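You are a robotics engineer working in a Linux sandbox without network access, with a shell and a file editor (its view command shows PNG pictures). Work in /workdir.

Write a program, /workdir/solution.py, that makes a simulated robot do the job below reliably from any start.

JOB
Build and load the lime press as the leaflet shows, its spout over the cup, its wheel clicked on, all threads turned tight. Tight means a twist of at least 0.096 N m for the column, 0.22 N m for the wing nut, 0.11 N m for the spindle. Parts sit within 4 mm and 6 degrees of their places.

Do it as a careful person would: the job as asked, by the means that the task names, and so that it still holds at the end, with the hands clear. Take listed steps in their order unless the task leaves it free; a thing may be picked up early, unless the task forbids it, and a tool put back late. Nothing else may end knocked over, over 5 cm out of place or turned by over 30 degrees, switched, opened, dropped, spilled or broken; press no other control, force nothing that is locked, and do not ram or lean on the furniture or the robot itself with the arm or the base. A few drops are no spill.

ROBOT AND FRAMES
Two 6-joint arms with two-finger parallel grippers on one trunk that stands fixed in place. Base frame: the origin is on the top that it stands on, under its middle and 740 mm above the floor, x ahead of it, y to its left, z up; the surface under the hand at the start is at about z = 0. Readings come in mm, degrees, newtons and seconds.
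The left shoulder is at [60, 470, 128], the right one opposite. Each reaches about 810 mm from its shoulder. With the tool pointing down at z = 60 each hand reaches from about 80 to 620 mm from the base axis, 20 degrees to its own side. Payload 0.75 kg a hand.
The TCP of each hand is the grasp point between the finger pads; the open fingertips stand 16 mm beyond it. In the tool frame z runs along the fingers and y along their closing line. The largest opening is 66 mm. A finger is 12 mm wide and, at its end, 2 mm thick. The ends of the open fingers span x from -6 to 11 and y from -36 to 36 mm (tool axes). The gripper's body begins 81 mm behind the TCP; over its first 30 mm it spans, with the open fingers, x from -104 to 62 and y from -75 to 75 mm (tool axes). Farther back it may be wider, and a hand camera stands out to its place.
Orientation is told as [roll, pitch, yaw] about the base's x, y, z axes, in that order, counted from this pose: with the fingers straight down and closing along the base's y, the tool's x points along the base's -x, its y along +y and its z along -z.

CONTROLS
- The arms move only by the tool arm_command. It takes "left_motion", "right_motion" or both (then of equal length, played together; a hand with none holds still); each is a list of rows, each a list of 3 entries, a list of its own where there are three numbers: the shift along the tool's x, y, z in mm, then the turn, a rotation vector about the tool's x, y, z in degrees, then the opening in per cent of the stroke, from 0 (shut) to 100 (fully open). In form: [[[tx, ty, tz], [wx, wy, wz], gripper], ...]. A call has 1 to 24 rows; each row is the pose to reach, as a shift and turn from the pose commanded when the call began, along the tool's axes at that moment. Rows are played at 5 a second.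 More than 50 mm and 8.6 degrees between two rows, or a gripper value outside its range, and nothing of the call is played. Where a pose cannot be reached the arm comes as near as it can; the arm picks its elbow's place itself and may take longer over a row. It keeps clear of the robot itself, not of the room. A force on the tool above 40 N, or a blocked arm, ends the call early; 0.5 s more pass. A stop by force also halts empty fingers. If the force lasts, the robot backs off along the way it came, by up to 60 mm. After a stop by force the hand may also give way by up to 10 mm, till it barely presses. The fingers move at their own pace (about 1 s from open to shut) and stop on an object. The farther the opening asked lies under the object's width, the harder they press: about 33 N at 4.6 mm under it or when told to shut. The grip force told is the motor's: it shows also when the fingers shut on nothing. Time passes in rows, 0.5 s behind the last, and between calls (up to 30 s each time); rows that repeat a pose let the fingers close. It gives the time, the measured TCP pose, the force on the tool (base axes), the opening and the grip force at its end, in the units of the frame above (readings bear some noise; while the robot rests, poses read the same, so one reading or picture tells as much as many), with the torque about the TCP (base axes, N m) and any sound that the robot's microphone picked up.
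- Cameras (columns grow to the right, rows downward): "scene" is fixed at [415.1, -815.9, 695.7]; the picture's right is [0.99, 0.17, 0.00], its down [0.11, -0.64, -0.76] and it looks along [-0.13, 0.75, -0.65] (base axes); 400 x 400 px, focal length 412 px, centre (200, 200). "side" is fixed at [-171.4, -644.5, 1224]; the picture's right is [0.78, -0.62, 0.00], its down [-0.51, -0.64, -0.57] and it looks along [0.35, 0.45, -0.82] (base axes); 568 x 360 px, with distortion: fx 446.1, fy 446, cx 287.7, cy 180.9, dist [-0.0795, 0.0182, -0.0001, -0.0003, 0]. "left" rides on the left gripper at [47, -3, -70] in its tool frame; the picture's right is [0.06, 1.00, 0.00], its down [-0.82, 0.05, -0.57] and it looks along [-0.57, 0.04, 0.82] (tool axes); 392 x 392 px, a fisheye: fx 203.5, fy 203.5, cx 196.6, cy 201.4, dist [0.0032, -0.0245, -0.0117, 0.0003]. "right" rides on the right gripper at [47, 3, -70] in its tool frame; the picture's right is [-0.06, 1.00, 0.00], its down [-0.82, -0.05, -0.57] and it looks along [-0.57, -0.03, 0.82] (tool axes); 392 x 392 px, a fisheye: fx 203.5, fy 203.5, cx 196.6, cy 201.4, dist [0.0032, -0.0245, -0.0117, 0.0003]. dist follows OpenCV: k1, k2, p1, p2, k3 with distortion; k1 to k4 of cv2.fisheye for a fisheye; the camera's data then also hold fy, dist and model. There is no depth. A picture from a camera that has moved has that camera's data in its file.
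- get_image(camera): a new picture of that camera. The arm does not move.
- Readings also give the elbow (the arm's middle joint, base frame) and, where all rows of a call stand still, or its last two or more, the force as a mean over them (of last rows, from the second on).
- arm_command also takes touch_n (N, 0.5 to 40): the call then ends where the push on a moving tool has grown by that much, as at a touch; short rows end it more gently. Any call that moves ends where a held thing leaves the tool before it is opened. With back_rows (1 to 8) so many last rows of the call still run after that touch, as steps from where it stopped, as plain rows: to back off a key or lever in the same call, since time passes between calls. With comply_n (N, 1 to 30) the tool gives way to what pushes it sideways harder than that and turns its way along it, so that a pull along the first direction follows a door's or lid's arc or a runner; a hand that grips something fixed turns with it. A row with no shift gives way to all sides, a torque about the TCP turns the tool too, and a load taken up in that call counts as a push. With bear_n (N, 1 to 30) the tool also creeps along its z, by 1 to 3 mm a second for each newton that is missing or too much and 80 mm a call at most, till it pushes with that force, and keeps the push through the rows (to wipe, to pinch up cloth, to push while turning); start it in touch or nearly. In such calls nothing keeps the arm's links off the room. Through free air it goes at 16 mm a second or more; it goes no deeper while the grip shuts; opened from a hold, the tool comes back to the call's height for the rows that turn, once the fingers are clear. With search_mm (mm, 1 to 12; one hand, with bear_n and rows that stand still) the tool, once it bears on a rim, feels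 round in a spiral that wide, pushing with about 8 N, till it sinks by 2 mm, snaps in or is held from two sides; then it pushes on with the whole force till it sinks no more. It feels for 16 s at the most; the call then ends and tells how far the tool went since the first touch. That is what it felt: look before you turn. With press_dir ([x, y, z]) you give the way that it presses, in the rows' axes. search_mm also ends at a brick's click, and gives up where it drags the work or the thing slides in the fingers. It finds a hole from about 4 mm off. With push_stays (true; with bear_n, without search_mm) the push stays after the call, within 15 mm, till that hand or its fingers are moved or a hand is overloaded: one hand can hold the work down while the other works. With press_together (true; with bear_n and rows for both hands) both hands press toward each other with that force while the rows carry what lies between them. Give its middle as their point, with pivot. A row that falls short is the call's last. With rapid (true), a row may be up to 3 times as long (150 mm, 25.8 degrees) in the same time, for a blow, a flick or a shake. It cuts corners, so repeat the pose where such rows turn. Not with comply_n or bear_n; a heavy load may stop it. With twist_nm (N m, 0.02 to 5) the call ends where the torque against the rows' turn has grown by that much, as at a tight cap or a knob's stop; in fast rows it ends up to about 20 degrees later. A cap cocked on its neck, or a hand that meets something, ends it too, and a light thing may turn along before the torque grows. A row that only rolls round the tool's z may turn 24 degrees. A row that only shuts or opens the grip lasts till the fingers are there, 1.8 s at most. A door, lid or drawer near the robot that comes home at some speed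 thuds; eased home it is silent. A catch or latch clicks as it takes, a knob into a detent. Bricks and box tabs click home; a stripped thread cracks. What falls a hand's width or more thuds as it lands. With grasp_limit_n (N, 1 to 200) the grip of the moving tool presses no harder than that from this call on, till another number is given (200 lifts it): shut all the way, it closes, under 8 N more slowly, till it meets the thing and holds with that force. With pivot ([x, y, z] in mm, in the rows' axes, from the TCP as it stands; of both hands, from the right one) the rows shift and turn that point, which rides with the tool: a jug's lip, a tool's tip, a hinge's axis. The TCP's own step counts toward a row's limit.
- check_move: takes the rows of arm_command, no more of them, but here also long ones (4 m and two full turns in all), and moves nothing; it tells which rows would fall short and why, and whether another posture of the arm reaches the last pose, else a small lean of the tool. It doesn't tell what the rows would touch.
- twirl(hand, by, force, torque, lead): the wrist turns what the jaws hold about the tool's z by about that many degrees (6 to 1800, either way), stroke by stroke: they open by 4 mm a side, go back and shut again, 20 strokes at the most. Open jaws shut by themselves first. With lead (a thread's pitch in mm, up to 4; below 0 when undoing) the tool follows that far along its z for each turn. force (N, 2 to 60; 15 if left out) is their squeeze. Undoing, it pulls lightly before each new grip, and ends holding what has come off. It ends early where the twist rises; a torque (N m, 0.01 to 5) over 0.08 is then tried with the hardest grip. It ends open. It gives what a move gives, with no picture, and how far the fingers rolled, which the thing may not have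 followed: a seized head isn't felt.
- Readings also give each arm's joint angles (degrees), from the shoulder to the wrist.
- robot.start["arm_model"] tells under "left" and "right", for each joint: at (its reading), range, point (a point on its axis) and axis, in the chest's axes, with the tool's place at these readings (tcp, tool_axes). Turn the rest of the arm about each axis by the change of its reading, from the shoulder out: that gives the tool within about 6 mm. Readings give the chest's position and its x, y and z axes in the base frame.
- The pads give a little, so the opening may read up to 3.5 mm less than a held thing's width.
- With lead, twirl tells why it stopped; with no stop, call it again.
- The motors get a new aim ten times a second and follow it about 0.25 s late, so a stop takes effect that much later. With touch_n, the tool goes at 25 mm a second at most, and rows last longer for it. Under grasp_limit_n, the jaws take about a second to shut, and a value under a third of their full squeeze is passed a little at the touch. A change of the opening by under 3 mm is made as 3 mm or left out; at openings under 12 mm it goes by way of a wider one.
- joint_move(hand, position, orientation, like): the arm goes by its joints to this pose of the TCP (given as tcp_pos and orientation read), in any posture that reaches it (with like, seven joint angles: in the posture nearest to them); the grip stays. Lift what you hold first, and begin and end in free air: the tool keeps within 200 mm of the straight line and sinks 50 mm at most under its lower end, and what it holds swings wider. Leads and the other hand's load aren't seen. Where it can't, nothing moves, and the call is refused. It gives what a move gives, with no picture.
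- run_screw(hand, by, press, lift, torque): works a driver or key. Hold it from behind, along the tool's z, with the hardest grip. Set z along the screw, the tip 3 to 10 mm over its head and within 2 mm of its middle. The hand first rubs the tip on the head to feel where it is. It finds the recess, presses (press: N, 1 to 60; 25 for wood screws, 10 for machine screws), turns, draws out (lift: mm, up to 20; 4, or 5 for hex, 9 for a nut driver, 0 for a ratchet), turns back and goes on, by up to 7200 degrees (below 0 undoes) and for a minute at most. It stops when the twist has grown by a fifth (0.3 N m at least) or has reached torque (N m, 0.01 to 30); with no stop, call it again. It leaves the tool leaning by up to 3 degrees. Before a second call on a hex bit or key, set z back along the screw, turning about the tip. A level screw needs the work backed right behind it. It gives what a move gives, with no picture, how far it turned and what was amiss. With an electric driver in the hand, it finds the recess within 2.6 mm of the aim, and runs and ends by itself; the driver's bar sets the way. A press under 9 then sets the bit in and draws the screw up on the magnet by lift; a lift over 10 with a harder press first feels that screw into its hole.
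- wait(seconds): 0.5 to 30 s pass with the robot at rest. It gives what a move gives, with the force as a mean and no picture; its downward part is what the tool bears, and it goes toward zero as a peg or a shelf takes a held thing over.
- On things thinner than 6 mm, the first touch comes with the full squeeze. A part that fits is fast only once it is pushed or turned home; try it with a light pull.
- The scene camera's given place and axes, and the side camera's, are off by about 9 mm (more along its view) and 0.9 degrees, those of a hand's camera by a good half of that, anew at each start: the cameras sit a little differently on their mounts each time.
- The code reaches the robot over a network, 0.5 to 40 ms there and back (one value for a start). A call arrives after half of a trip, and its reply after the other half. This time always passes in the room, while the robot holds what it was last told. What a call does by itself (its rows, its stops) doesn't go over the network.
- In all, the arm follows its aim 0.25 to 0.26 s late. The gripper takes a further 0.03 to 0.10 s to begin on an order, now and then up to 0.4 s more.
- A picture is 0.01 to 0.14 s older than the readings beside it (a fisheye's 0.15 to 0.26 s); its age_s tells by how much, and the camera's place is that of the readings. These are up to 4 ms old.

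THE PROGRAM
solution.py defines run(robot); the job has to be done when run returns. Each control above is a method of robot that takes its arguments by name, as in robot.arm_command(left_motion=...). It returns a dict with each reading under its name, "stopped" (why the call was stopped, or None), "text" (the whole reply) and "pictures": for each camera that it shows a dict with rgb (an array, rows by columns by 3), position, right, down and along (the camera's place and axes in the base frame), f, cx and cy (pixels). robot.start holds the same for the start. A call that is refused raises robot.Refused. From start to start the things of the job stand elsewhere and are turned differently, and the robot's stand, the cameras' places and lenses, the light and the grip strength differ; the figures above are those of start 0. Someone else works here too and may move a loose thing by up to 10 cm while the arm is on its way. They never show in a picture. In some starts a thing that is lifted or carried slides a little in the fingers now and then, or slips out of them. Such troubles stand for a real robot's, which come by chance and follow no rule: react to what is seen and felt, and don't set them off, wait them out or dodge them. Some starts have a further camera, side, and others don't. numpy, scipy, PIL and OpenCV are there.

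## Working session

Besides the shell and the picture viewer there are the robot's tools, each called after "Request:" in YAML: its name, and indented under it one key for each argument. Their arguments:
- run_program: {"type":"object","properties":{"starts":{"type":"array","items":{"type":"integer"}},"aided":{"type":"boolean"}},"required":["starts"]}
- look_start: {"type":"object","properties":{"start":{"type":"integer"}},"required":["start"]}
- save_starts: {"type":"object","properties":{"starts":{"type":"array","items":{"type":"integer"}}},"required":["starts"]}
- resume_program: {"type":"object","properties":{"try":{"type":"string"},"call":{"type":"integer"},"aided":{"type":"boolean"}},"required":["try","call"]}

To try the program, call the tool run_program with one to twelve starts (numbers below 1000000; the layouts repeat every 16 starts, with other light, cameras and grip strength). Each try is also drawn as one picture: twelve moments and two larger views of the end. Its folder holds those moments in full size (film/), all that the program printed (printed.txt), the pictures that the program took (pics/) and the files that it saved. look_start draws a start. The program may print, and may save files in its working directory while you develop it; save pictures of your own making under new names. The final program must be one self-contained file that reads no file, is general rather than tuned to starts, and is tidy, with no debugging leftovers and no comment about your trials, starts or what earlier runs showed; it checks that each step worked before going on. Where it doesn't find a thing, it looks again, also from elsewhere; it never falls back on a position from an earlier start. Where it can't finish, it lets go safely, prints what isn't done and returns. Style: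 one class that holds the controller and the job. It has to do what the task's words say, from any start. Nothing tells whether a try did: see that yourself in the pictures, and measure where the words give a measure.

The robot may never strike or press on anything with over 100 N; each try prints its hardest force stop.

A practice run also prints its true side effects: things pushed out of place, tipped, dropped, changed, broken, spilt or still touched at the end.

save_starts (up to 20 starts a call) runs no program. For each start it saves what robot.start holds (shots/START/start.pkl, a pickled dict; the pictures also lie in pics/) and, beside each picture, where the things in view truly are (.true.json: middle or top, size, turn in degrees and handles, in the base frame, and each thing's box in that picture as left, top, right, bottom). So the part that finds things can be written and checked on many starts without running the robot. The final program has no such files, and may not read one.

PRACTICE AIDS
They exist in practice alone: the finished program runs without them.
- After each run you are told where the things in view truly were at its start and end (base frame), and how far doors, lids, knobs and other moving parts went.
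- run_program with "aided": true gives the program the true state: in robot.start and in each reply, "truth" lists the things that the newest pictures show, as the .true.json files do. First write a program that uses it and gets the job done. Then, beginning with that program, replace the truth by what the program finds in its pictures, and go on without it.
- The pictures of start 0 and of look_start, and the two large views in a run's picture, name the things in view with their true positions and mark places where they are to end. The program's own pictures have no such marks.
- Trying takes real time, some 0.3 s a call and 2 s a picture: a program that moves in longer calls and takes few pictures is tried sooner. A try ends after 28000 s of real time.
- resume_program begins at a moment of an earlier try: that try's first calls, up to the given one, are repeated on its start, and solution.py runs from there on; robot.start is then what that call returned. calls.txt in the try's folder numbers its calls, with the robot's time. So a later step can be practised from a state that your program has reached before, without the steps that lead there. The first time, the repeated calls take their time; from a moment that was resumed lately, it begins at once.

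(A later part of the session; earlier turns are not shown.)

```bash
cd /workdir && cat src/p_hand.py
```

```text
    # ------------------------------------------------------------ taking and carrying

    def room_at(self, arm, goal, obstacles, carried):
        """The room round the hand at a pose, or less than none where the arm cannot take that pose."""
        if reach_to_spare(arm.shoulder, goal) < 2:
            return -1.0
        return self.clearance(arm, joints_for(arm.shoulder, goal), obstacles, carried)

    def share_hidden(self, part, eye):
        marks = place(part.frame, surface_points(part.shape.solids)[::3])
        return 1 - clear_sight(marks, eye, self.obstacles([part])).mean()

    def vantages(self, arm, part, earlier, farther=0):
        """The best (cost, pose) for a close view of a part from a new direction; a third view is taken from above."""
        target, above = place(part.frame, part.shape.middle), len(earlier) > 1
        azimuth, now = heading(target - arm.shoulder), self.joints(arm)
        obstacles, fingers = self.obstacles(), self.carried_points(arm)
        options = []
        for roll, lean, distance in itertools.product(range(-90, 91, 15), (-15, 0, 15, 30, 45), (0, 35, 80, 150)):
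            goal = self.viewpoint(target, azimuth + roll, lean, 135 + part.shape.height / 2 + farther + distance)
            eye = place(goal, arm.mount[:3, 3])
            alike = sum(max(0.0, 50 - angle(eye - target, view.camera[:3, 3] - target)) for view in earlier)
            effort = 0.1 * np.abs(joints_for(arm.shoulder, goal) - now).max()
            slant = 3 * angle(eye - target, Z) if above else 0.3 * abs(lean - 15)
            options.append((0.3 * distance + slant + 0.05 * abs(roll) + alike + effort, eye, goal))
        ranked = []
        for cost, eye, goal in sorted(options, key=lambda option: option[0]):
            if len(ranked) > 2 and cost > ranked[2][0]:
                break
            if self.room_at(arm, goal, obstacles, fingers) > 18:
                share = self.share_hidden(part, eye)
                ranked.append((cost + 100 * share + 200 * ramp(share, 0.65, 0.95), goal))
                ranked.sort(key=lambda option: option[0])
        return ranked[:3]

    def look_at(self, arm, part, earlier, farther=0):
        for _, goal in self.vantages(arm, part, earlier, farther):
            with contextlib.suppress(Trouble):
                self.travel(arm, goal)
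                return self.look(arm)
        raise Trouble(f"the {arm.name} hand gets no view of the {part.kind}")

    def close_views(self, part, arm=None, farther=0):
        """Views of the place where a part is thought to be; none if the hand cannot get there."""
        arm, views = arm or self.nearest_arm(part.frame[:3, 3]), []
        with contextlib.suppress(Trouble):
            for _ in range(3 if part.kind == "pan" and not farther else 2):
                views.append(self.look_at(arm, part, views, farther))
        for board in self.boards.values():
            if views and norm((board.frame - views[0].camera)[:2, 3]) < 260:
                self.refit_board(board, views)
        return views

    def leads(self, part):
        """Places at which a part may be, from ever wider looks."""
        if part.frame is not None:
            last = place(part.frame, part.shape.middle)
            yield from [part.frame] if part.hints is None else part.hints
            part.frame, part.fallen = pose([*last[:2], 5]), True
            yield from self.spot(part, self.close_views(part, farther=120))[:3]
        for shift in (0, 32, -30, 10):
            part.frame = None
            yield from self.spot(part, self.look_round(shift))[:4]
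            part.fallen = True

    def locate(self, part, arm=None):
        """Measures a loose part in two close views; where it is not there, looks for it nearby, then all over."""
        part.misses = []
        for part.frame in self.leads(part):
            for _ in range(2):
                views = self.close_views(part, arm)
                if views and self.measure(part, views):
                    part.misses, part.hints = [], None
                    return views
                part.misses.append(place(part.frame, part.shape.middle))
                arm = None
                if not self.glimpse(part, views):
                    break
        part.frame = None
        raise Missing(f"the {part.kind} is not to be found")

    def glimpse(self, part, views):
        """Tells whether views that were meant for one place show the part at another, and notes that one."""
        for part.frame in self.spot(part, views)[:2]:
            if self.measure(part, views):
                return True
        return False

    def nearest_arm(self, point):
        return min(self.arms.values(), key=lambda arm: norm(arm.shoulder - point))

    def measure(self, part, views):
        """Takes the pose of a part from close views, if they show it near where it is thought to be."""
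        form, hiding, middle = part.shape, self.obstacles([part]), place(part.frame, part.shape.middle)
        floor, leaning = self.floor_under(middle), part.kind == "column" and part.frame[2, 2] < 0.98
        result = Data(support=-1.0) if leaning else rest_near(form, part.frame, views, self.floors(), hiding)
        if form.tips and (part.fallen or part.kind == "nut") and middle[2] < floor + 45:
            result = max(result, rest_anyhow(form, np.r_[middle[:2], floor], views, self.floors(), hiding), key=evidence)
        if leaning or (form.lies and not form.period and part.fallen and result.support < 0.45):
            result = max(result, rest_freely(form, middle, views, hiding), key=lambda each: each.support)
        if part.kind == "wheel":
            result.frame = socket_down(form, result.frame, views)
        colour = colour_match(form, result.frame, views)
        DEBUG and print("  measure", part.kind, place(result.frame, part.shape.middle), result.frame[:3, 2].round(2).tolist(), "support %.2f colour %.2f" % (result.support, colour))
        twins = [other.frame for other in self.parts if other.kind == part.kind and other is not part and other.frame is not None]
        at_home = part.site is not None and norm((result.frame - self.goal(part))[:3, 3]) < 10 + part.site.release
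        needed = dict(basket=0, nut=0.5).get(part.kind, 0.3) * (0.3 if at_home else 1)
        poor = result.count < 40 * (form.height > 30) or result.support < (0.35 if form.gleams else 0.4 if form.faint else 0.42) or colour < needed
        if poor or any(norm(place(twin - result.frame, form.middle)) < 9 for twin in twins):
            return False
        part.frame = result.frame
        return True

    def refit_board(self, board, views):
        """Takes the place of a board from close views that show enough of it; what lies on it goes along."""
        result = fit_board(board.shape, board.frame, views, 66, 21, self.placed() + [(self.base(), BASE.solids)])
        if result.count < 150 or result.support < 0.48:
            return
        shift, plate = result.frame @ inverse(board.frame), [(board.frame, board.shape.solids[:1])]
        DEBUG and norm((result.frame - board.frame)[:2, 3]) > 12 and print("  board %.2f" % result.support, difference(result.frame, board.frame)[[0, 1, 5]])
        for part in self.parts:
            if part.frame is not None and norm((shift @ part.frame - part.frame)[:2, 3]) > 14:
                if distance_to(plate, np.array([[*place(part.frame, part.shape.middle)[:2], 5]])) < 0:
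                    part.frame = shift @ part.frame
        board.frame = result.frame

    def strain(self, arm, tool, widths, uprights, slack=0.0):
        """What speaks against a pose of the hand: little room, little reach or a twisted wrist."""
        spare = reach_to_spare(arm.shoulder, tool)
        if spare + slack < 2:
            return np.inf
        q = joints_for(arm.shoulder, tool)
        fingers = distance_to(uprights, place(tool, np.vstack([finger_points(width) for width in widths])))
        hand = self.clearance(arm, q, uprights + self.floors(), np.zeros((0, 3))) if fingers + slack > 0.8 else -np.inf
        if hand + slack < 5:
            return np.inf
        return (3 * max(0.0, 6 - fingers) + max(0.0, 20 - hand) + 0.5 * max(0.0, 20 - spare) + 0.04 * abs(q[5])
                + 0.06 * abs(q[3]))

    def floors(self):
        """The table, the boards and the base's plate."""
        return [(np.eye(4), [TABLE])] + [(frame, solids[:1]) for frame, solids in self.furniture()]

    def uprights(self, without):
        """All that stands on the floors, but for one part."""
        return [(frame, solids[1:]) for frame, solids in self.furniture()] + self.placed([without])

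    def floor_under(self, point):
        """The height of the floor at a point."""
        return max(height for height in (0, 10, PLATE_TOP) if distance_to(self.floors(), np.array([[*point[:2], height - 1]])) < 0)

    def off_floor(self, tool, grip, floors):
        """The tool pose drawn back just so far that the fingertips clear the floor, or None if that is too far."""
        tips = np.vstack([finger_points(width) for width in (grip.opening, grip.width)])
        for back in np.arange(0, max(3.3 if grip.low else 2.5, 0.7 * grip.depth), 0.8):
            drawn = tool @ pose(-Z * back)
            if distance_to(floors, place(drawn, tips)) > 0.6:
                return drawn, back
        return None, np.inf

    def plan(self, part, goal=None, arms=None):
        """The best hand and grip to take a part from where it lies to a goal, or else to its site; None if there is none."""
        goals, lift = [goal], 24
        if goal is None:
            goals = [moved(self.goal(part), Z * part.site.release) @ spin for spin in self.turns_of(part)]
            lift = part.site.entry + 12 - part.site.release
        uprights, ends = self.uprights(part), {}

        def onward(arm, grip):
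            key = (arm.name, (grip.lean, grip.width, grip.point[2]) if len(goals) > 2 else id(grip.tool))
            if key not in ends:
                ends[key] = min(self.end_strain(arm, goal @ grip.tool, grip, lift, uprights) for goal in goals)
            return ends[key]

        return self.best_grip(part, onward, arms)

    def best_grip(self, part, onward, arms=None):
        """The best hand and grip to take a part up with, given what speaks against each of them afterwards."""
        uprights, plans = self.uprights(part), []
        lowest = place(part.frame, surface_points(part.shape.solids))[:, 2].min()
        sunk = np.clip(lowest - self.floor_under(place(part.frame, part.shape.middle)), -5, 0)
        floors = [(moved(frame, Z * sunk), solids) for frame, solids in self.floors()]
        ledges = [(frame, solids) for frame, solids in floors if solids[0].high[2] + sunk > lowest + 5]
        for arm in arms or self.arms.values():
            for grip in narrowed(GRIPS[part.kind]) if part.cramped else GRIPS[part.kind]:
                tool = part.frame @ grip.tool
                slope = 0.58 if grip.side else 0.2 if abs(grip.lean) > 45 else 0.42
                if tool[2, 2] > -0.55 or abs(tool[2, 1]) > slope or reach_to_spare(arm.shoulder, tool) < 2:
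                    continue
                tool, back = self.off_floor(tool, grip, floors)
                if tool is None or min(reach_to_spare(arm.shoulder, each) for each in self.way_out(tool, grip)) < 0:
                    continue
                cost = self.strain(arm, tool, (grip.opening, grip.width), uprights, slack=1.2 * part.cramped)
                if cost < np.inf:
                    cost += grip.cost + 4 * back * (not grip.low)
                    cost += 250 * max(0.0, abs(tool[2, 1]) - 0.08) * (abs(grip.lean) > 45) + onward(arm, grip)
                    cost += 15 * sum(arm is other and norm(difference(tool, failed)[3:]) < 20 for other, failed in part.failures)
                    cost += 3 * max(0.0, 4 - distance_to(ledges, place(tool, finger_points(grip.opening))))
                    plans.append(Data(arm=arm, grip=grip, tool=tool, hold=inverse(tool) @ part.frame, cost=cost,
                                      touch=grip.low and back > 0))
        for plan in sorted((plan for plan in plans if plan.cost < np.inf), key=lambda plan: plan.cost)[:30]:
            if all(self.allowed(plan.arm, tool) for tool in (plan.tool, *self.way_out(plan.tool, plan.grip))):
                return plan
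        return None

    def way_out(self, tool, grip):
        """The poses in front of a grip and above it."""
        return tool @ pose(-Z * (22 + PAD[2] - place(inverse(grip.tool), grip.point)[2])), moved(tool, Z * 14)

    def end_strain(self, arm, tool, grip, lift, uprights, slack=0.0):
        """What speaks against setting a load down in this pose of the hand, coming from lift above it."""
        spare = min(reach_to_spare(arm.shoulder, each) for each in (moved(tool, Z * lift), tool @ pose(-Z * 20)))
        if spare + slack < 1 or abs(tool[2, 1]) > 0.45 or tool[2, 2] > 0.05 + 0.03 * slack:
            return np.inf
        return self.strain(arm, moved(tool, Z * 2), [grip.width + 4], uprights, slack) + 5 * max(0.0, 1 - spare) + 0.4 * max(0.0, 20 - spare)

    def settle(self, arm, goal, tolerance=0.8, pace=4.0):
        """Brings the tool to a pose and corrects what the joints' friction leaves over."""
        for _ in range(4):
            self.slide(arm, goal, pace)
            error = difference(self.tool(arm), goal)
            if (norm(error[:2]) < tolerance and abs(error[2]) < 1.8 * tolerance) or self.pressed(arm):
                break

    def pick(self, part):
        """Takes up a part in such a way that it can be set in its place; lays it anew first if that helps."""
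        relaid = False
        for _ in range(5):
            views = self.locate(part)
            if self.stand_up(part, views):
                continue
            plan = self.plan(part)
            cost = plan.cost if plan else np.inf
            if cost > 45 and not (relaid and plan) and self.lay_anew(part, views, cost - 12):
                relaid = True
            elif plan:
                return self.lift(self.grasp(part, plan, views))
            elif not self.nudge(part, views[0].arm):
                if part.cramped:
                    break
                part.cramped = True
        raise Trouble(f"no hand can take the {part.kind} to its place")

    def grasp(self, part, plan, views):
        """Closes in on a part, takes a last look and grips it; gives the arm."""
        arm, grip, planned = plan.arm, plan.grip, part.frame
        DEBUG and print("  plan", part.kind, plan.arm.name, "lean", plan.grip.lean, "w", plan.grip.width, "cost %.0f" % plan.cost)
        if arm is not views[0].arm:
            views = self.locate(part, arm)
            shift = place(part.frame - planned, part.shape.middle)
            if norm(shift) > 15 or angle(part.frame[:3, 2], planned[:3, 2]) > 8:
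                raise Trouble(f"the {part.kind} has been moved")
            if not part.shape.period or norm(difference(part.frame, planned)[3:]) > 10:
                part.frame = moved(planned, shift)
        self.travel(arm, self.way_out(part.frame @ inverse(plan.hold), grip)[0])
        views, hiding = views + [self.look(arm)], self.obstacles([part])
        result = fit_part(part.shape, part.frame, views, (2, 2, 2, 1, 1, 2), (4, 2.5, 2), hiding=hiding)
        last = fit_part(part.shape, result.frame, views[-1:], (1, 1, 1, 0.5, 0.5, 1), (2.5, 2), hiding=hiding)
        DEBUG and print("  last look %.2f %.2f" % (result.support, last.support), difference(result.frame, part.frame), difference(last.frame, result.frame))
        if last.support < (0.15 if part.shape.gleams else 0.25):
            part.failures.append((arm, plan.tool))
            raise Trouble(f"the {part.kind} is not where it was seen")
        part.frame = last.frame
        goal = part.frame @ inverse(plan.hold)
        arm.opening = grip.opening
        for short in (norm(self.tool(arm)[:3, 3] - goal[:3, 3]) - 16, 5):
            self.slide(arm, goal @ pose(-Z * short), 8, touch_n=18)
            if self.pressed(arm) and norm(self.tool(arm)[:3, 3] - goal[:3, 3]) > 9:
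                part.failures += [(arm, plan.tool)] * 2
                raise Trouble(f"something is in the way to the {part.kind}")
        self.settle(arm, goal, 1.0)
        if plan.touch:
            self.slide(arm, moved(goal, -Z * 3), 3)
        before = self.tool(arm)
        if (before - goal)[2, 3] < 4:
            self.grip(arm, 0, grasp_limit_n=grip.squeeze)
        DEBUG and print("  grasp", difference(before, goal), "w", self.width(arm), "f", self.reply[arm.name + "_grip_force"], self.reply[arm.name + "_ft_force"])
        if not -4 < self.width(arm) - grip.width < 3:
            self.let_go(arm, grip.opening)
            part.failures.append((arm, plan.tool))
            raise Trouble(f"the {part.kind} is not in the fingers")
        found = inverse(before) @ part.frame
        arm.load, arm.grip, part.seat, part.source, part.cramped = part, grip, None, part.frame, False
        arm.hold = swung(plan.hold, place(plan.hold, grip.point), Y * difference(found, plan.hold)[4])
        arm.hold = moved(arm.hold, place(found - arm.hold, grip.point) * [1, 0, 1])
        return arm

    def lift(self, arm):
        """Raises the load clear of what lies round it."""
        tool, points, obstacles = self.tool(arm), self.carried_points(arm), self.obstacles([arm.load])
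        rise = next((rise for rise in range(14, 80, 6) if distance_to(obstacles, place(tool, points) + Z * rise) > 4), 14)
        self.slide(arm, moved(tool, Z * rise), 10)
        return arm

    def let_go(self, arm, opening, back=25):
        """Opens the fingers and draws them back; where they jam in something, they first close a little."""
        if arm.load:
            arm.load.frame = self.tool(arm) @ arm.hold
        arm.load = arm.hold = None
        self.grip(arm, opening, grasp_limit_n=200)
        if self.width(arm) < opening - 2:
            self.grip(arm, opening)
        if self.width(arm) < opening - 2:
            DEBUG and print("  jam", self.width(arm), opening)
            self.grip(arm, self.width(arm) - 3)
        self.slide(arm, self.tool(arm) @ pose(-Z * back), 12)

    def put_down(self, arm, frame, on_edge=False):
        """Sets the load down where it can rest, or on an edge from which it tips over."""
        self.travel(arm, self.hold_at(arm, frame, 24), pace=36)
        self.slide(arm, self.hold_at(arm, frame, 6), 6)
        self.settle(arm, self.hold_at(arm, frame, 0.5), 1.2)
        if on_edge:
            self.slide(arm, self.hold_at(arm, frame, -4), 2, contact=True)
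        DEBUG and print("  put", difference(self.tool(arm) @ arm.hold, frame), self.reply[arm.name + "_ft_force"], self.width(arm))
        self.let_go(arm, min(arm.grip.opening, arm.grip.width + (8 if arm.grip.side else 10)))
        if abs(self.tool(arm)[2, 1]) > 0.3:
            self.slide(arm, moved(self.tool(arm), Z * 30), 12)
        self.grip(arm, OPEN)

    def open_places(self, part, arm):
        """Points on the table or a board with room all round, those handiest for the arm first."""
        obstacles, places = self.uprights(part) + [(self.base(), BASE.solids)], []
        reach = max(norm(corner - part.shape.middle) for body in part.shape.solids for corner in body.corners)
        for azimuth, radius in itertools.product(range(-15, 70, 5), range(250, 440, 20)):
            point = self.facing(arm, azimuth, radius, 10)[:3, 3]
            levels = {self.floor_under(each) for each in circle(min(reach, 50) + 12, 0, point[:2], 12)}
            room = distance_to(obstacles, circle(reach, 15, point[:2], 16))
            if len(levels) == 1 and room > 10 and abs(point[1]) < 500 and self.is_free(point + Z * 8, part):
                places.append((room - 0.1 * abs(radius - 340), np.r_[point[:2], levels.pop()]))
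        return [point for _, point in sorted(places, key=lambda entry: -entry[0])]

    def lay_anew(self, part, views, limit):
        """Moves a part to a place from which it is easier to take on, if both moves cost no more than the limit."""
        source, arm, options = part.frame, views[0].arm, []
        if part.shape.tips and source[2, 2] < 0.6:
            return False
        for point, swing in itertools.product(self.open_places(part, arm)[:12:4], (0, 45, -45, 90, -90, 180)):
            part.frame = laid(part.shape, source, point, heading(point - arm.shoulder) + swing)
            onward = self.plan(part)
            options.append((onward.cost if onward else np.inf, part.frame))
        part.frame, plans = source, []
        for cost, goal in sorted(options, key=lambda option: option[0])[:10]:
            plan = cost <= limit and self.plan(part, goal)
            if plan and plan.cost <= limit:
                plans.append((min(cost, 150) + plan.cost, plan, goal))
        if plans:
            _, plan, goal = min(plans, key=lambda entry: entry[0])
            self.put_down(self.lift(self.grasp(part, plan, views)), goal)
        return bool(plans)

    def nudge(self, part, arm):
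        """Pushes a part that no grip can get at across its floor with the shut fingers, to where it has more room."""
        body, middle = [(part.frame, part.shape.solids)], place(part.frame, part.shape.middle)
        floor, points, fingers = self.floor_under(middle), place(part.frame, surface_points(part.shape.solids)), finger_points(0)
        obstacles = self.uprights(part) + [(frame, solids) for frame, solids in self.floors() if solids[0].high[2] > floor + 5]
        now, options = distance_to(obstacles, points), []
        for yaw in range(0, 360, 15):
            way = turn(Z * yaw) @ X
            rooms = [distance_to(obstacles, points + way * gone) for gone in (6, 16, 30)]
            if min(rooms) < min(now - 2.5, 1.0):
                continue
            source, part.frame = part.frame, moved(part.frame, way * 30)
            then, part.frame = self.best_grip(part, lambda *_: 0), source
            if then is None and not part.cramped:
                continue
            for spin, lean in itertools.product((0, 90, 180, 270), (0, 20, -20)):
                axes = tool_axes(yaw + spin, lean)
                start = pose([*middle[:2], floor + 4] - axes @ PAD, axes)
                while distance_to(body, place(start, fingers)) < 4:
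                    start = moved(start, -2 * way)
                cost = sum(self.strain(arm, moved(start, shift), [0], obstacles) for shift in (Z * 35, 0, way * 18, way * 36))
                cost += 40 * (self.floor_under(middle + way * 40) != floor) - 3 * min(rooms[-1], 20) + (then.cost if then else 150)
                cost += 30 * sum(norm(difference(start, failed)) < 20 for _, failed in part.failures)
                options.append((cost, start, way))
        for cost, start, way in sorted(options, key=lambda option: option[0])[:5]:
            if cost < np.inf and self.allowed(arm, start):
                DEBUG and print("  nudge", way, start[:3, 3], "cost %.0f" % cost)
                part.failures.append((arm, start))
                self.grip(arm, 0, grasp_limit_n=200)
                self.travel(arm, moved(start, Z * 35))
                self.slide(arm, moved(start, Z * 4), 6, touch_n=14)
                self.settle(arm, start, 1.5)
                self.slide(arm, moved(start, way * 36), 4, touch_n=14)
                self.slide(arm, moved(self.tool(arm), Z * 35 - way * 6), 10)
                self.grip(arm, OPEN)
                part.frame, part.fallen = moved(part.frame, way * 27), True
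                return True
        return False

    def release_pose(self, arm, part, tool, width, places, swings, tilts):
        """The best (cost, pose of the hand) to set a part on one of these places, at one of these (tilt, cost).

        tool is the hand in the part's axes; with no swing it points away from the shoulder.
        """
        form, uprights, options = part.shape, self.uprights(part), []
        for point, swing, (tilt, cost) in itertools.product(places, swings, tilts):
            axes = turn(Z * (heading(point - arm.shoulder) + swing)) @ turn(Y * tilt) @ turn(-Z * heading(tool[:3, 2]))
            goal = on_floor(form, axes, point) @ tool
            if min(reach_to_spare(arm.shoulder, each) for each in (moved(goal, Z * 24), goal @ pose(-Z * 25))) > 2:
                options.append((self.strain(arm, goal, [width + 8], uprights) + cost, goal))
        best = sorted((option for option in options if option[0] < np.inf), key=lambda option: option[0])[:8]
        return next((option for option in best if self.allowed(arm, option[1])), (np.inf, None))

    def tip(self, arm, frame, rest):
        """Sets the load down in a pose from which it falls to a resting tilt."""
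        part, middle = arm.load, place(frame, arm.load.shape.middle)
        over = angle(frame[:3, 2], Z) - rest
        self.put_down(arm, frame, on_edge=abs(over) > 1)
        axes = turn(unit(np.cross(frame[:3, 2], Z)) * over) @ frame[:3, :3]
        part.frame, part.fallen = on_floor(part.shape, axes, np.r_[middle[:2], self.floor_under(middle)]), True

    def stand_up(self, part, views):
        """Takes a toppled part and sets it on its edge, so that it tips upright or, from its head, onto its side."""
        def release(arm, grip):
            key = rest, arm.name, *np.round(grip.tool[2], 2)
            if key not in ends:
                tilts = [(rest + share * margin, 40 * share ** 4) for share in (1, 0.92, 0.84, 0.76, 0.6, 0.3)]
                swings = (0, 35, -35) if angle(grip.tool[:3, 2], -Z) > rest + 42 else ()
                ends[key] = self.release_pose(arm, part, grip.tool, grip.width, places[arm.name], swings, tilts)
            return ends[key]

        if not part.shape.tips or part.frame[2, 2] > 0.6:
            return False
        places, ends = {arm.name: self.open_places(part, arm)[:50] for arm in self.arms.values()}, {}
        for rest, margin in zip((0, 90), part.shape.tips[:1 + (part.frame[2, 2] < -0.4)]):
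            plan = self.best_grip(part, lambda arm, grip: release(arm, grip)[0])
            if plan:
                goal = release(plan.arm, plan.grip)[1] @ inverse(plan.grip.tool)
                DEBUG and print("  stand up at", goal[:3, 3], "tilt %.0f" % angle(goal[:3, 2], Z), "tool", release(plan.arm, plan.grip)[1][2, :3] * 10)
                self.tip(self.lift(self.grasp(part, plan, views)), goal, rest)
                return True
        return False

    def put_back(self, arm):
        """Sets the load on an open place, as upright as the hand can hold it there; a lifted basket goes back to its seat."""
        part, tool = arm.load, None
        part.failures.append((arm, part.source @ inverse(arm.hold)))
        if part.kind != "basket" or norm((part.source - self.goal(part))[:2, 3]) > 12:
            tilts = [(tilt, 30 * (tilt > 0) + (90 - tilt if part.shape.gleams and tilt else tilt)) for tilt in range(0, 91, 15)]
            tool = self.release_pose(arm, part, inverse(arm.hold), arm.grip.width, self.open_places(part, arm)[:40:4],
                                     range(0, 360, 45), tilts)[1]
        if tool is None:
            return self.put_down(arm, part.source)
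        frame = tool @ arm.hold
        DEBUG and print("  put back at", frame[:3, 3], "tilt %.0f" % angle(frame[:3, 2], Z))
        self.tip(arm, frame, part.shape.lies[0] if part.shape.lies and angle(frame[:3, 2], Z) > max(part.shape.tips[:1] or [5]) else 0)

    def check_hold(self, arm, view):
        """Sees how the load lies in the fingers."""
        part, tool = arm.load, self.tool(arm)
        axes = np.kron(np.eye(2), tool[:3, :3])
        lever = np.eye(6)
        lever[:3, 3:] = np.cross(np.eye(3), arm.hold[:3, :3] @ (part.shape.middle - arm.grip.point)).T * np.pi / 180
        doubt = axes @ lever @ np.diag([1.5, 0.5, 2] + ([2, 4, 2] if part.kind == "nut" else [0.7, 2, 0.7])) ** 2 @ lever.T @ axes.T
        doubt[5, 5] += 2.5 ** 2 * (part.shape.period == 360)
        result = fit_part(part.shape, tool @ arm.hold, [view], doubt, (8, 5, 3, 2))
        if result.support < 0.45:
            slide, swivel = SWIVELS.get(part.kind, (9, 15))
            slips = itertools.product(range(-slide, slide + 1, 3), range(-slide, slide + 4, 3), range(-swivel, swivel + 1, 5))
            guesses = [tool @ moved(swung(arm.hold, place(arm.hold, arm.grip.point), Y * pitch), [x, 0, z]) for x, z, pitch in slips]
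            fits = [fit_part(part.shape, guess, [view], doubt, (5, 3, 2)) for guess in best_shifts(part.shape, guesses, [view], (0, 0, 0))]
            result = max([result] + fits, key=lambda each: each.support + 0.06 * (each is result))
        DEBUG and print("  hold %.2f" % result.support, result.count, difference(inverse(tool) @ result.frame, arm.hold))
        if result.support > 0.4:
            arm.hold = inverse(tool) @ result.frame
        elif result.support < 0.33 and part.attempt < 4:
            raise Trouble(f"the {part.kind} does not lie in the fingers as it was taken")
```

```bash
cd /workdir && cat src/q_set.py && cat src/r_turn.py
```

```text
    # ------------------------------------------------------------ looking at the press

    def in_view(self, without=()):
        """The parts as they may hide others from a camera, those in the hands included."""
        for arm in self.arms.values():
            if arm.load:
                arm.load.frame = self.tool(arm) @ arm.hold
        return self.placed(without)

    def sight_base(self, view):
        """Takes up where the base stands now; tells whether that is near where it was, or None if it is hidden."""
        self.doubt[24:, 24:] += np.diag([0.8, 0.8, 0.3]) ** 2
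        DEBUG and setattr(self, "was", self.base())
        seen = self.learn_from_base(view, (8, 5, 3, 2.5), self.in_view())
        view.arm.local = view.local
        DEBUG and (seen is False or norm(difference(self.base(), self.was)) > 1) and print("  base", seen, difference(self.base(), self.was)[[0, 1, 5]])
        return seen

    def sight_crossbar(self, views):
        """Takes up where the views show the top of the press; tells whether they do."""
        bar = next(part for part in self.parts if part.kind == "crossbar")
        fitted = [part for part in self.parts if part.seat is not None and part.site.high and part.kind in TOP_RIMS]
        form = crossbar_with([(part.kind, (inverse(bar.seat) @ part.seat)[:3, 3]) for part in fitted])
        hiding = self.in_view([bar, *fitted, *(part for part in self.parts if part.kind == "column")])
        expected = self.base() @ bar.seat
        fits = [fit_part(form, guess, views, (1.5, 1.5, 0.8, 0.2, 0.2, 1), (3, 2.5, 2), hiding=hiding)
                for guess in best_shifts(form, [expected], views, (7.5, 7.5, 0), hiding)]
        best = max(fits, key=lambda result: result.support - 0.015 * norm((result.frame - expected)[:3, 3]))
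        DEBUG and (best.support < 0.42 or norm((best.frame - expected)[:2, 3]) > 2.5) and print("  bar %.2f" % best.support, best.count, difference(best.frame, expected)[[0, 1, 2, 5]])
        if best.support < 0.33:
            return False
        self.drift = best.frame @ inverse(expected)
        self.follow_base()
        return True

    def sight_site(self, arm, site):
        """Takes a look at a site; tells whether the base, and whether the top of the press, may be trusted."""
        view = self.look(arm)
        seen = self.sight_base(view)
        if arm.load:
            self.check_hold(arm, view)
        return seen is not False, not site.high or self.sight_crossbar([view])

    def face(self, arm, site, pose_of):
        """Takes the hand to a pose over a site and makes sure that the site is where it is thought to be."""
        self.travel(arm, pose_of(), pace=36)
        if not all(self.sight_site(arm, site)):
            self.find_base_again(arm)
            self.travel(arm, pose_of(), pace=36)
            if not self.sight_site(arm, site)[1]:
                raise Trouble("the crossbar is not where it should be")

    # ------------------------------------------------------------ setting parts in their places

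    def offset(self, part):
        """How far a seated part lies off the middle of its site, in the base's axes."""
        return np.zeros(3) if part is None or part.seat is None else (part.seat - part.site.at)[:3, 3] * [1, 1, 0]

    def goal(self, part):
        """Where a part is to rest: halfway between its site and the middle of the part that it lies in."""
        return self.press() @ moved(part.site.at, self.offset(part.site.on) / 2)

    def seat(self, part, frame):
        part.frame, part.seat, part.fallen = frame, inverse(self.press()) @ frame, False

    def turns_of(self, part):
        period = 15 if part.kind == "nut" else part.shape.period or 15
        return [pose(rotation=turn(Z * yaw)) for yaw in range(0, 360, period)]

    def height(self, arm, goal):
        """How far the load is above a goal."""
        return place(self.tool(arm) @ arm.hold, arm.grip.point * [1, 1, 0])[2] - goal[2, 3]

    def hold_at(self, arm, goal, height, shift=np.zeros(3)):
        return moved(goal, shift + Z * height) @ inverse(arm.hold)

    def hover(self, arm):
        """Brings the load over its site and takes a look at both; gives its goal, turned as the hand likes it."""
        part, site = arm.load, arm.load.site
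        for _ in range(3):
            uprights, before, spins = self.uprights(part), arm.hold, self.turns_of(part)
            strains = [self.end_strain(arm, self.hold_at(arm, self.goal(part) @ spin, site.release), arm.grip,
                                       site.entry + 12 - site.release, uprights, slack=4) for spin in spins]
            if min(strains) == np.inf:
                raise Trouble(f"the {part.kind} lies badly in the fingers")
            spin = spins[np.argmin(strains)]
            self.face(arm, site, lambda: self.hold_at(arm, self.goal(part) @ spin, site.entry + 12))
            if norm(difference(arm.hold, before)[3:]) < 6:
                break
        return self.goal(part) @ spin

    def press_to(self, arm, goal, height):
        """Lowers the load towards a height; gives the height that it gets to."""
        start = self.height(arm, goal)
        heights = list(np.linspace(start, height, int(abs(start - height) / 3) + 2)[1:]) + [height]
        self.run_joints(arm, [joints_for(arm.shoulder, self.hold_at(arm, goal, h)) for h in heights], contact=True)
        return self.height(arm, goal)

    def poke(self, arm, goal):
        """Lowers the load onto its seat from just above; gives the height at which it comes to rest."""
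        site = arm.load.site
        self.slide(arm, self.hold_at(arm, goal, site.entry + 7), 5)
        self.settle(arm, self.hold_at(arm, goal, site.entry + 3), max(0.6, site.step / 2.5))
        error = (self.tool(arm) @ arm.hold)[:3, 3] - goal[:3, 3]
        if norm(error[:2]) > 5:
            raise Trouble(f"the {arm.load.kind} cannot be brought over its place")
        reached = self.press_to(arm, goal, max(site.entry - 6.5, -2.5))
        if site.entry - SURELY_IN < reached < site.entry + 3 and (self.reply[arm.name + "_ft_force"][2] < 6 or site.push > 9):
            reached = self.press_to(arm, goal, max(site.entry - site.push, -site.push / 2))
        DEBUG and print("  poke", (goal - self.goal(arm.load))[:3, 3], "at", error, "reached %.1f" % (reached - site.entry), self.reply[arm.name + "_ft_force"])
        return reached

    def feed(self, arm, goal):
        """Pokes the load at its seat until it sinks past the entry; gives the goal as it has been felt.

        Where it does not go in at once, the height of the rim tells how far off the camera has been along its line
        of sight, and the load is tried in widening rings round the place that follows from that.
        """
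        site, tool = arm.load.site, self.tool(arm)
        sight = unit(goal[:3, 3] + Z * site.entry - place(tool, arm.mount[:3, 3]))
        rim = self.poke(arm, goal) if site.sink > 3 else -np.inf
        if -np.inf < rim < site.entry - SURELY_IN:
            return goal
        if rim < site.entry - 2:
            rim = self.poke(arm, moved(goal, unit(tool[:3, 1] * [1, 1, 0]) * (4.5 if site.sink > 3 else 6)))
        error = np.clip(rim - site.entry, -4, 6)
        goal = moved(goal, Z * error + (error - 0.4) * np.array([*sight[:2], 0]) * sight[2] / max(sight[2] ** 2, 0.5))
        rings = [ring * site.step * turn(Z * (at + 30 * ring)) @ X for ring in (1, 2) for at in range(0, 360, 60 // ring)]
        for shift in [np.zeros(3)] + rings[:18 if arm.load.attempt else 6]:
            sunk = self.poke(arm, moved(goal, shift)) < site.entry - site.sink
            if arm.load.kind in SWIVELS:
                self.check_swivel(arm)
            if sunk:
                return moved(goal, shift)
        self.slide(arm, self.hold_at(arm, goal, site.entry + 12), 5)
        raise Trouble(f"the {arm.load.kind} does not go into its place")

    def check_swivel(self, arm):
        """Makes sure that poking has not swivelled the load between the pads."""
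        before = arm.hold
        self.check_hold(arm, self.look(arm))
        change = difference(arm.hold, before)
        if norm(change[:3]) > 7 or norm(change[3:]) > 14:
            raise Trouble(f"the {arm.load.kind} has swivelled in the fingers")
        arm.hold = before

    def lower(self, arm, goal):
        """Lowers the load from over its seat and lets go of it."""
        part, site = arm.load, arm.load.site
        if site.release >= site.entry:
            self.settle(arm, self.hold_at(arm, goal, site.entry + 3))
            self.settle(arm, self.hold_at(arm, goal, site.release))
        else:
            felt = self.feed(arm, goal)
            if self.height(arm, felt) > site.release + 1 and site.sink > 3:
                self.press_to(arm, felt, site.release)
        self.let_go(arm, min(arm.grip.opening, arm.grip.width + dict(disc=3.5, lime=4.5).get(part.kind, 9)))
        self.seat(part, moved(goal, Z * site.release * (part.kind in THREADS)))
        part.released = True
        self.grip(arm, OPEN)

    def set_in(self, part):
        """Takes up a part, unless a hand holds it already, and sets it on its site."""
        arm = self.holder(part) or self.pick(part)
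        self.lower(arm, self.hover(arm))

    def holder(self, part):
        return next((arm for arm in self.arms.values() if arm.load is part), None)

    def two_views(self, part):
        """Two views of a part in the press, by the hand that is there unless the other one can see much more of it."""
        def cost(arm):
            return min((cost for cost, _ in self.vantages(arm, part, views)), default=np.inf) + 70 * (arm is not self.busy)

        views = [self.look(self.busy)] if self.busy else []
        views = [view for view in views if self.share_hidden(part, view.camera[:3, 3]) < 0.8]
        while len(views) < 2:
            arm = self.busy if self.busy and cost(self.busy) < 150 else min(self.arms.values(), key=cost)
            views.append(self.look_at(arm, part, views))
        return views

    def inspect(self, part, views):
        """Tells whether the views show a part on its seat; if they do not, it counts as loose again."""
        form, site = part.shape, part.site
        for view in views:
            self.sight_base(view)
        views = [self.aligned(view) for view in views]
        if site.high:
            self.sight_crossbar(views)
        goal, hiding = self.goal(part), self.in_view([part])
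        rise = np.clip(part.frame[2, 3] - goal[2, 3], 0, site.release) * (part.kind in THREADS)
        guess = pose(goal[:3, 3] + Z * rise, turn(Z * heading(part.frame[:3, 0])))
        seated = refit(form, spun(form, guess), views, (site.slack[0] + 2, site.slack[0] + 2, 1), 0.4, hiding)
        if form.period == 360:
            seated = fit_spout(form, seated.frame, views, hiding)
        loose = refit(form, [pose(guess[:3, 3], seated.frame[:3, :3])], views, (7.5, 7.5, 12), 4, hiding)
        found = loose if 0.85 * loose.support > seated.support else seated
        offset = (inverse(self.press()) @ found.frame - site.at)[:3, 3] * [1, 1, 0]
        above, yaw = (found.frame - guess)[2, 3], heading(found.frame[:3, 0]) - heading(goal[:3, 0])
        errors = [max(norm(offset), norm(offset - self.offset(site.on))), above, -above, angle(found.frame[:3, 2], Z),
                  abs(wrap(yaw)) * (form.period == 360)]
        DEBUG and print("  inspect", part.kind, "%.2f %.2f" % (seated.support, loose.support), offset[:2], np.array(errors))
        if found.support < 0.25 or (errors > site.slack * (1 + 0.18 * part.attempt)).any():
            part.frame, part.seat, part.fallen = found.frame, None, True
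            return False
        offset *= min(1.0, site.play / (norm(offset) + 1e-6))
        self.seat(part, self.press() @ moved(site.at, offset + Z * rise) @ pose(rotation=turn(Z * yaw * (part.kind != "crossbar"))))
        return True

    def turns_up(self, part):
        """Tells whether a part that has given trouble rests on its seat after all; if it is far off, checks that seat."""
        if not part.fallen or self.holder(part):
            return False
        self.find_base_again(self.busy or self.nearest_arm(self.goal(part)[:3, 3]))
        views = self.locate(part)
        if norm((part.frame - self.goal(part))[:2, 3]) < 12:
            return self.inspect(part, views)
        if part.site.on and part.released:
            self.stack(part.site.on)
        part.released = False
        return False

    def stack(self, part):
        """Sets a part in its place and sees that it sits there."""
        if not self.turns_up(part):
            if part.seat is None:
                self.set_in(part)
            if not self.inspect(part, self.two_views(part)):
                raise Trouble(f"the {part.kind} does not sit in its place")

    def aim(self, pan):
        """Sees that the spout points at the middle of the cup, and swings it there if it does not."""
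        for count in range(3):
            views = self.two_views(Data(kind="spout", shape=SPOUT, frame=pan.frame @ SPOUT_AT))
            for view in views:
                self.sight_base(view)
            found = fit_spout(pan.shape, pan.frame, [self.aligned(view) for view in views], self.in_view([pan]), 39)
            if found.support < 0.22:
                raise Trouble("the spout is not to be seen")
            self.seat(pan, pose(pan.frame[:3, 3], turn(Z * heading(found.frame[:3, 0]))))
            DEBUG and print("  spout %.2f %.1f" % (found.support, wrap(heading(pan.seat[:3, 0]) - 180)), near_truth(self, pan))
            if angle(pan.seat[:3, 0], pan.site.at[:3, 0]) < 2.5 + 0.5 * (count + pan.attempt):
                return
            self.swing(pan)
        raise Trouble("the spout is not over the cup")

    def swing(self, pan):
        """Turns the pan on its seat with the spout between the fingers."""
        def aimed():
            return pose(pan.frame[:3, 3], self.goal(pan)[:3, :3])

        obstacles, back = self.uprights(pan) + [(pan.frame, pan.shape.solids[:2])], pose(-Z * 35)
        options = [(grip.cost + sum(self.strain(arm, frame @ tool, (grip.opening, grip.width), obstacles)
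                                    for frame in (pan.frame, aimed()) for tool in (grip.tool, grip.tool @ back)), arm, grip)
                   for arm in self.arms.values() for grip in GRIPS["spout"]]
        cost, arm, grip = min(options, key=lambda option: option[0])
        DEBUG and print("  swing", arm.name, grip.lean, "cost %.0f" % cost)
        if cost == np.inf:
            raise Trouble("no hand can reach the spout")
        self.face(arm, pan.site, lambda: pan.frame @ grip.tool @ back)
        arm.opening = grip.opening
        self.slide(arm, pan.frame @ grip.tool @ pose(-Z * 12), 6)
        self.settle(arm, pan.frame @ grip.tool, 1.2)
        self.grip(arm, grip.width + 4.5, grasp_limit_n=grip.squeeze)
        self.settle(arm, aimed() @ grip.tool, 0.6, 2)
        self.grip(arm, grip.width)
        self.let_go(arm, grip.opening, 35)
        self.seat(pan, aimed())
        self.grip(arm, OPEN)

    def load(self, lime):
        """Lets a slice down into the basket and sees that it lies in the middle."""
        basket = lime.site.on
        if basket.seat is None:
            self.stack(basket)
        self.stack(lime)
        for _ in range(2 * (lime.attempt < 3)):
            if max(norm(self.offset(lime)), norm(self.offset(lime) - self.offset(basket))) > 2.7:
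                self.centre(lime, basket)
                self.stack(basket)
                self.stack(lime)

    def centre(self, lime, basket):
        """Lifts the basket off the disc and pushes a slice to the middle with its wall."""
        plan = self.plan(basket, arms=[self.busy])
        if plan:
            arm = self.grasp(basket, plan, self.two_views(basket))
            goal, lift = pose(self.goal(basket)[:3, 3], turn(Z * heading(basket.frame[:3, 0]))), basket.site.entry + 4
            self.slide(arm, moved(self.tool(arm), Z * lift), 4)
            self.sight_site(arm, basket.site)
            goal[:3, 3] = self.goal(basket)[:3, 3]
            push = unit((goal - lime.frame)[:3, 3] * [1, 1, 0]) * LIME_ROOM
            self.settle(arm, self.hold_at(arm, goal, lift, 0.5 * push), 1.0, 2)
            self.settle(arm, self.hold_at(arm, goal, lift, push), 0.7, 1)
            DEBUG and print("  centre", push, (self.tool(arm) @ arm.hold - goal)[:3, 3])
            self.lower(arm, goal)

    # ------------------------------------------------------------ turning threads

    def over(self, arm, point, depth, roll, reach=599):
        """The most upright tool pose that has a point between the pads, with the wrist at this roll and within reach."""
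        azimuth = heading(point - arm.shoulder)
        for lean in np.arange(0, 40, 0.5):
            axes = tool_axes(azimuth, lean)
            tool = pose(point - axes[:, 2] * (PAD[2] - depth), axes)
            if norm(tool[:3, 3] - HAND_LENGTH * tool[:3, 2] - arm.shoulder) < reach:
                break
        return tool @ pose(rotation=turn(Z * roll))

    def twist(self, arm):
        """The torque that the wrist exerts clockwise."""
        return -float(self.read_pose(arm.name)[:3, 2] @ self.reply[arm.name + "_moment"])

    def wrist(self, arm):
        return self.read_joints(arm)[5]

    def roll(self, arm, by, pace=23.0, **options):
        """Rolls the wrist; gives how far it has gone."""
        start = self.wrist(arm)
        steps = np.linspace(0, by, int(abs(by) / pace) + 2)[1:]
        self.send_in_place(arm, [pose(rotation=turn(Z * step)) for step in steps], **options)
        return self.wrist(arm) - start

    def to_go(self, part):
        """How far a threaded part has still to go down."""
        return (part.seat - part.site.at)[2, 3]

    def round_thread(self, arm, part, roll, rise=0.0):
        """The tool pose with the fingers round a threaded part, or that far above."""
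        thread = THREADS[part.kind]
        depth = min(thread.depth, self.to_go(part) + thread.height - 3)
        point = part.frame[:3, 3] + Z * (thread.height + rise)
        return self.over(arm, point, depth, roll, thread.reach) @ pose(-X * thread.shift)

    def stroke(self, arm, part):
        """The wrist's roll at the start of a stroke, and the stroke's length.

        A nut is held between its wings. A leaning hand keeps its pads nearly upright until the thread has taken well.
        """
        if part.kind == "nut":
            return wrap(heading(part.frame[:3, 3] - arm.shoulder) - heading(part.frame[:3, 0]) + 60, 180) - 60, 180.0
        turns = (part.site.release - self.to_go(part)) / THREADS[part.kind].pitch
        lean = angle(self.round_thread(arm, part, 0)[:3, 2], -Z)
        half = np.degrees(np.arcsin(min(1.0, (4 + 7 * turns) / max(lean, 1.0))))
        return -half, 2 * half

    def wrist_friction(self, arm):
        """The torque that it takes to roll the empty hand."""
        self.roll(arm, -20)
        readings = []
        for _ in range(4):
            self.roll(arm, 5)
            readings.append(self.twist(arm))
        return float(np.clip(np.median(readings), 0.02, 0.2))

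    def fasten(self, part):
        """Sets a threaded part on its thread and turns it down until it is tight."""
        if not self.turns_up(part) and part.seat is None:
            self.set_in(part)
        thread, arm = THREADS[part.kind], self.nearest_arm(part.frame[:3, 3])
        start, clear = self.stroke(arm, part)[0], part.shape.height - thread.height + thread.depth + 10
        self.face(arm, part.site, lambda: self.round_thread(arm, part, start, clear))
        self.grip(arm, thread.opening, grasp_limit_n=thread.squeeze)
        friction = self.wrist_friction(arm)
        self.slide(arm, self.round_thread(arm, part, start, clear / 2), 8)
        DEBUG and print("  wind", part.kind, arm.name, "lean %.1f" % angle(self.tool(arm)[:3, 2], -Z), "start %.0f friction %.2f" % (start, friction))
        try:
            self.wind(arm, part, friction)
        finally:
            self.grip(arm, thread.opening, grasp_limit_n=200)
            self.slide(arm, moved(self.tool(arm), Z * clear), 12)
            self.grip(arm, OPEN)

    def wind(self, arm, part, friction):
        """Turns a part down its thread, stroke by stroke, and tightens it at the end."""
        thread, site, overdue = THREADS[part.kind], part.site, 0.0
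        for count in range(32):
            self.regrip(arm, part, thread.squeeze, look=count % 2 == 0)
            if part.kind == "spindle" and self.to_go(part) > site.release - 3:
                self.slide(arm, moved(self.tool(arm), -Z * 5), 3, contact=True)
            near_end = self.to_go(part) < 0.2 * site.release
            length = min(self.stroke(arm, part)[1], 160 - self.wrist(arm))
            gone = self.turn_down(arm, part, length, pace=12.0 if near_end else 23.0, twist_nm=thread.notice)
            overdue += gone * (self.to_go(part) < 0.01)
            DEBUG and print("  stroke %d gone %.0f left %.1f M %.2f w %.1f" % (count, gone, self.to_go(part), self.twist(arm), self.width(arm)), difference(self.tool(arm), self.round_thread(arm, part, self.wrist(arm)))[:3], near_truth(self, part))
            if (self.reply["stopped"] or overdue > 300) and self.tighten(arm, part, friction):
                if self.to_go(part) < 0.2 * site.release or self.tighten(arm, part, friction, anew=True):
                    return self.seat(part, moved(part.frame, -Z * self.to_go(part)))
            if overdue > 1100:
                break
        part.seat, part.fallen = None, True
        raise Trouble(f"the {part.kind} does not get tight")

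    def holds(self, arm, part):
        """Whether the opening tells that the fingers are on the round body of a threaded part."""
        low, high = THREADS[part.kind].held
        return low < self.width(arm) < high

    def regrip(self, arm, part, squeeze, look=False, start=None):
        """Opens the fingers, rolls them back, centres them anew round a threaded part and shuts them on it.

        Round a nut they roll well above the crossbar, and a quarter turn on where they have met its wings.
        """
        thread, winged = THREADS[part.kind], part.kind == "nut"
        for attempt, along in enumerate((0, 0, 0, 2.5, -2.5)):
            roll = self.stroke(arm, part)[0] if start is None else start
            if self.width(arm) < thread.opening - 3:
                self.grip(arm, thread.opening)
            if winged:
                arm.opening = 62
                self.slide(arm, self.round_thread(arm, part, self.wrist(arm), 14), 6)
            if abs(roll - self.wrist(arm)) > 4:
                self.roll(arm, roll - self.wrist(arm), twist_nm=0.25)
                if self.reply["stopped"]:
                    raise Trouble("the open fingers have caught on the press")
            if (look or attempt) and not all(self.sight_site(arm, part.site)):
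                raise Trouble("the press is not where it was")
            arm.opening = thread.opening
            goal = self.round_thread(arm, part, roll) @ pose(-X * along)
            error = difference(self.tool(arm), goal)
            if norm(error[:2]) > 1.0 or abs(error[2]) > 2.0:
                self.settle(arm, goal)
            DEBUG and setattr(self, "was", self.tool(arm))
            self.relax(arm)
            self.grip(arm, thread.width - 4.7, grasp_limit_n=squeeze)
            DEBUG and winged and print("    regrip", difference(self.was, goal)[:3], difference(self.tool(arm), goal)[:3])
            if self.holds(arm, part):
                return
            DEBUG and print("  missed", self.width(arm), difference(self.tool(arm), goal)[:3])
            if winged and self.width(arm) > 24:
                self.seat(part, pose(part.frame[:3, 3], turn(Z * heading(self.tool(arm)[:3, 1]))))
        part.seat, part.fallen = None, True
        raise Trouble(f"the {part.kind} is not on its thread")

    def turn_down(self, arm, part, by, **options):
        """Turns a held part on its thread and notes how far it has come; gives the turn."""
        gone = self.roll(arm, by, **options)
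        drop = min(THREADS[part.kind].pitch * gone / 360, self.to_go(part))
        self.seat(part, pose(part.frame[:3, 3] - Z * drop, turn(Z * heading(self.tool(arm)[:3, 0]))))
        return gone

    def tighten(self, arm, part, friction, anew=False):
        """Turns on in small steps with the full squeeze; tells whether the thread holds the wanted torque.

        The fingers slip on a round part before its thread can come to harm; a nut is turned by its wings.
        """
        winged, tight, torques = part.kind == "nut", THREADS[part.kind].tight, []
        if anew or not winged or self.wrist(arm) > 45 or not self.holds(arm, part):
            self.regrip(arm, part, 200, look=anew, start=None if winged else -25.0)
        self.grip(arm, THREADS[part.kind].width - 8, grasp_limit_n=200)
        while self.holds(arm, part) and self.wrist(arm) < 160 and len(torques) < (28 if winged else 10):
            self.turn_down(arm, part, 4 if winged else 5)
            torques.append(self.twist(arm) - friction)
            if torques[-1] > tight if winged else len(torques) > 4 and np.median(torques[-4:]) > tight:
                DEBUG and print("  tight", np.array(torques).round(2).tolist(), "w", self.width(arm), near_truth(self, part))
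                return self.holds(arm, part)
            if len(torques) > 5 and max(torques[-5:]) < 0.07:
                break
        DEBUG and print("  not tight", np.array(torques).round(2).tolist(), "w", self.width(arm), near_truth(self, part))
        return False

    # ------------------------------------------------------------ the wheel

    def click_on(self, wheel):
        """Sets the wheel on the spindle's peg and presses on it with the fingertips until it clicks."""
        if not self.turns_up(wheel) and wheel.seat is None:
            self.clicked = False
            self.set_in(wheel)

        def top():
            return place(self.goal(wheel), Z * (wheel.shape.height + wheel.site.release))

        arm = self.nearest_arm(top())
        if not self.clicked:
            self.face(arm, wheel.site, lambda: self.over(arm, top() + Z * 22, 0, 0))
            self.grip(arm, 0, grasp_limit_n=200)
            self.settle(arm, self.over(arm, top() + Z * 3, 0, 0), 1.2)
            for force in (8, 14, 20, 25, 30, 30):
                self.send(arm, [np.eye(4)] * 6, bear_n=force, press_dir=(-self.tool(arm)[2, :3]).tolist())
                off = place(self.tool(arm), Z * PAD[2]) - top()
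                DEBUG and print("  press", force, off, self.reply[arm.name + "_ft_force"], self.clicked)
                if self.clicked or norm(off[:2]) > 12 or off[2] < -10:
                    break
            self.slide(arm, moved(self.tool(arm), Z * 12), 6)
            self.slide(arm, self.over(arm, top() + Z * 30, 0, 0), 10)
            self.grip(arm, OPEN)
        if not self.inspect(wheel, self.two_views(wheel)) or not self.clicked:
            raise Trouble("the wheel has not clicked on")
```

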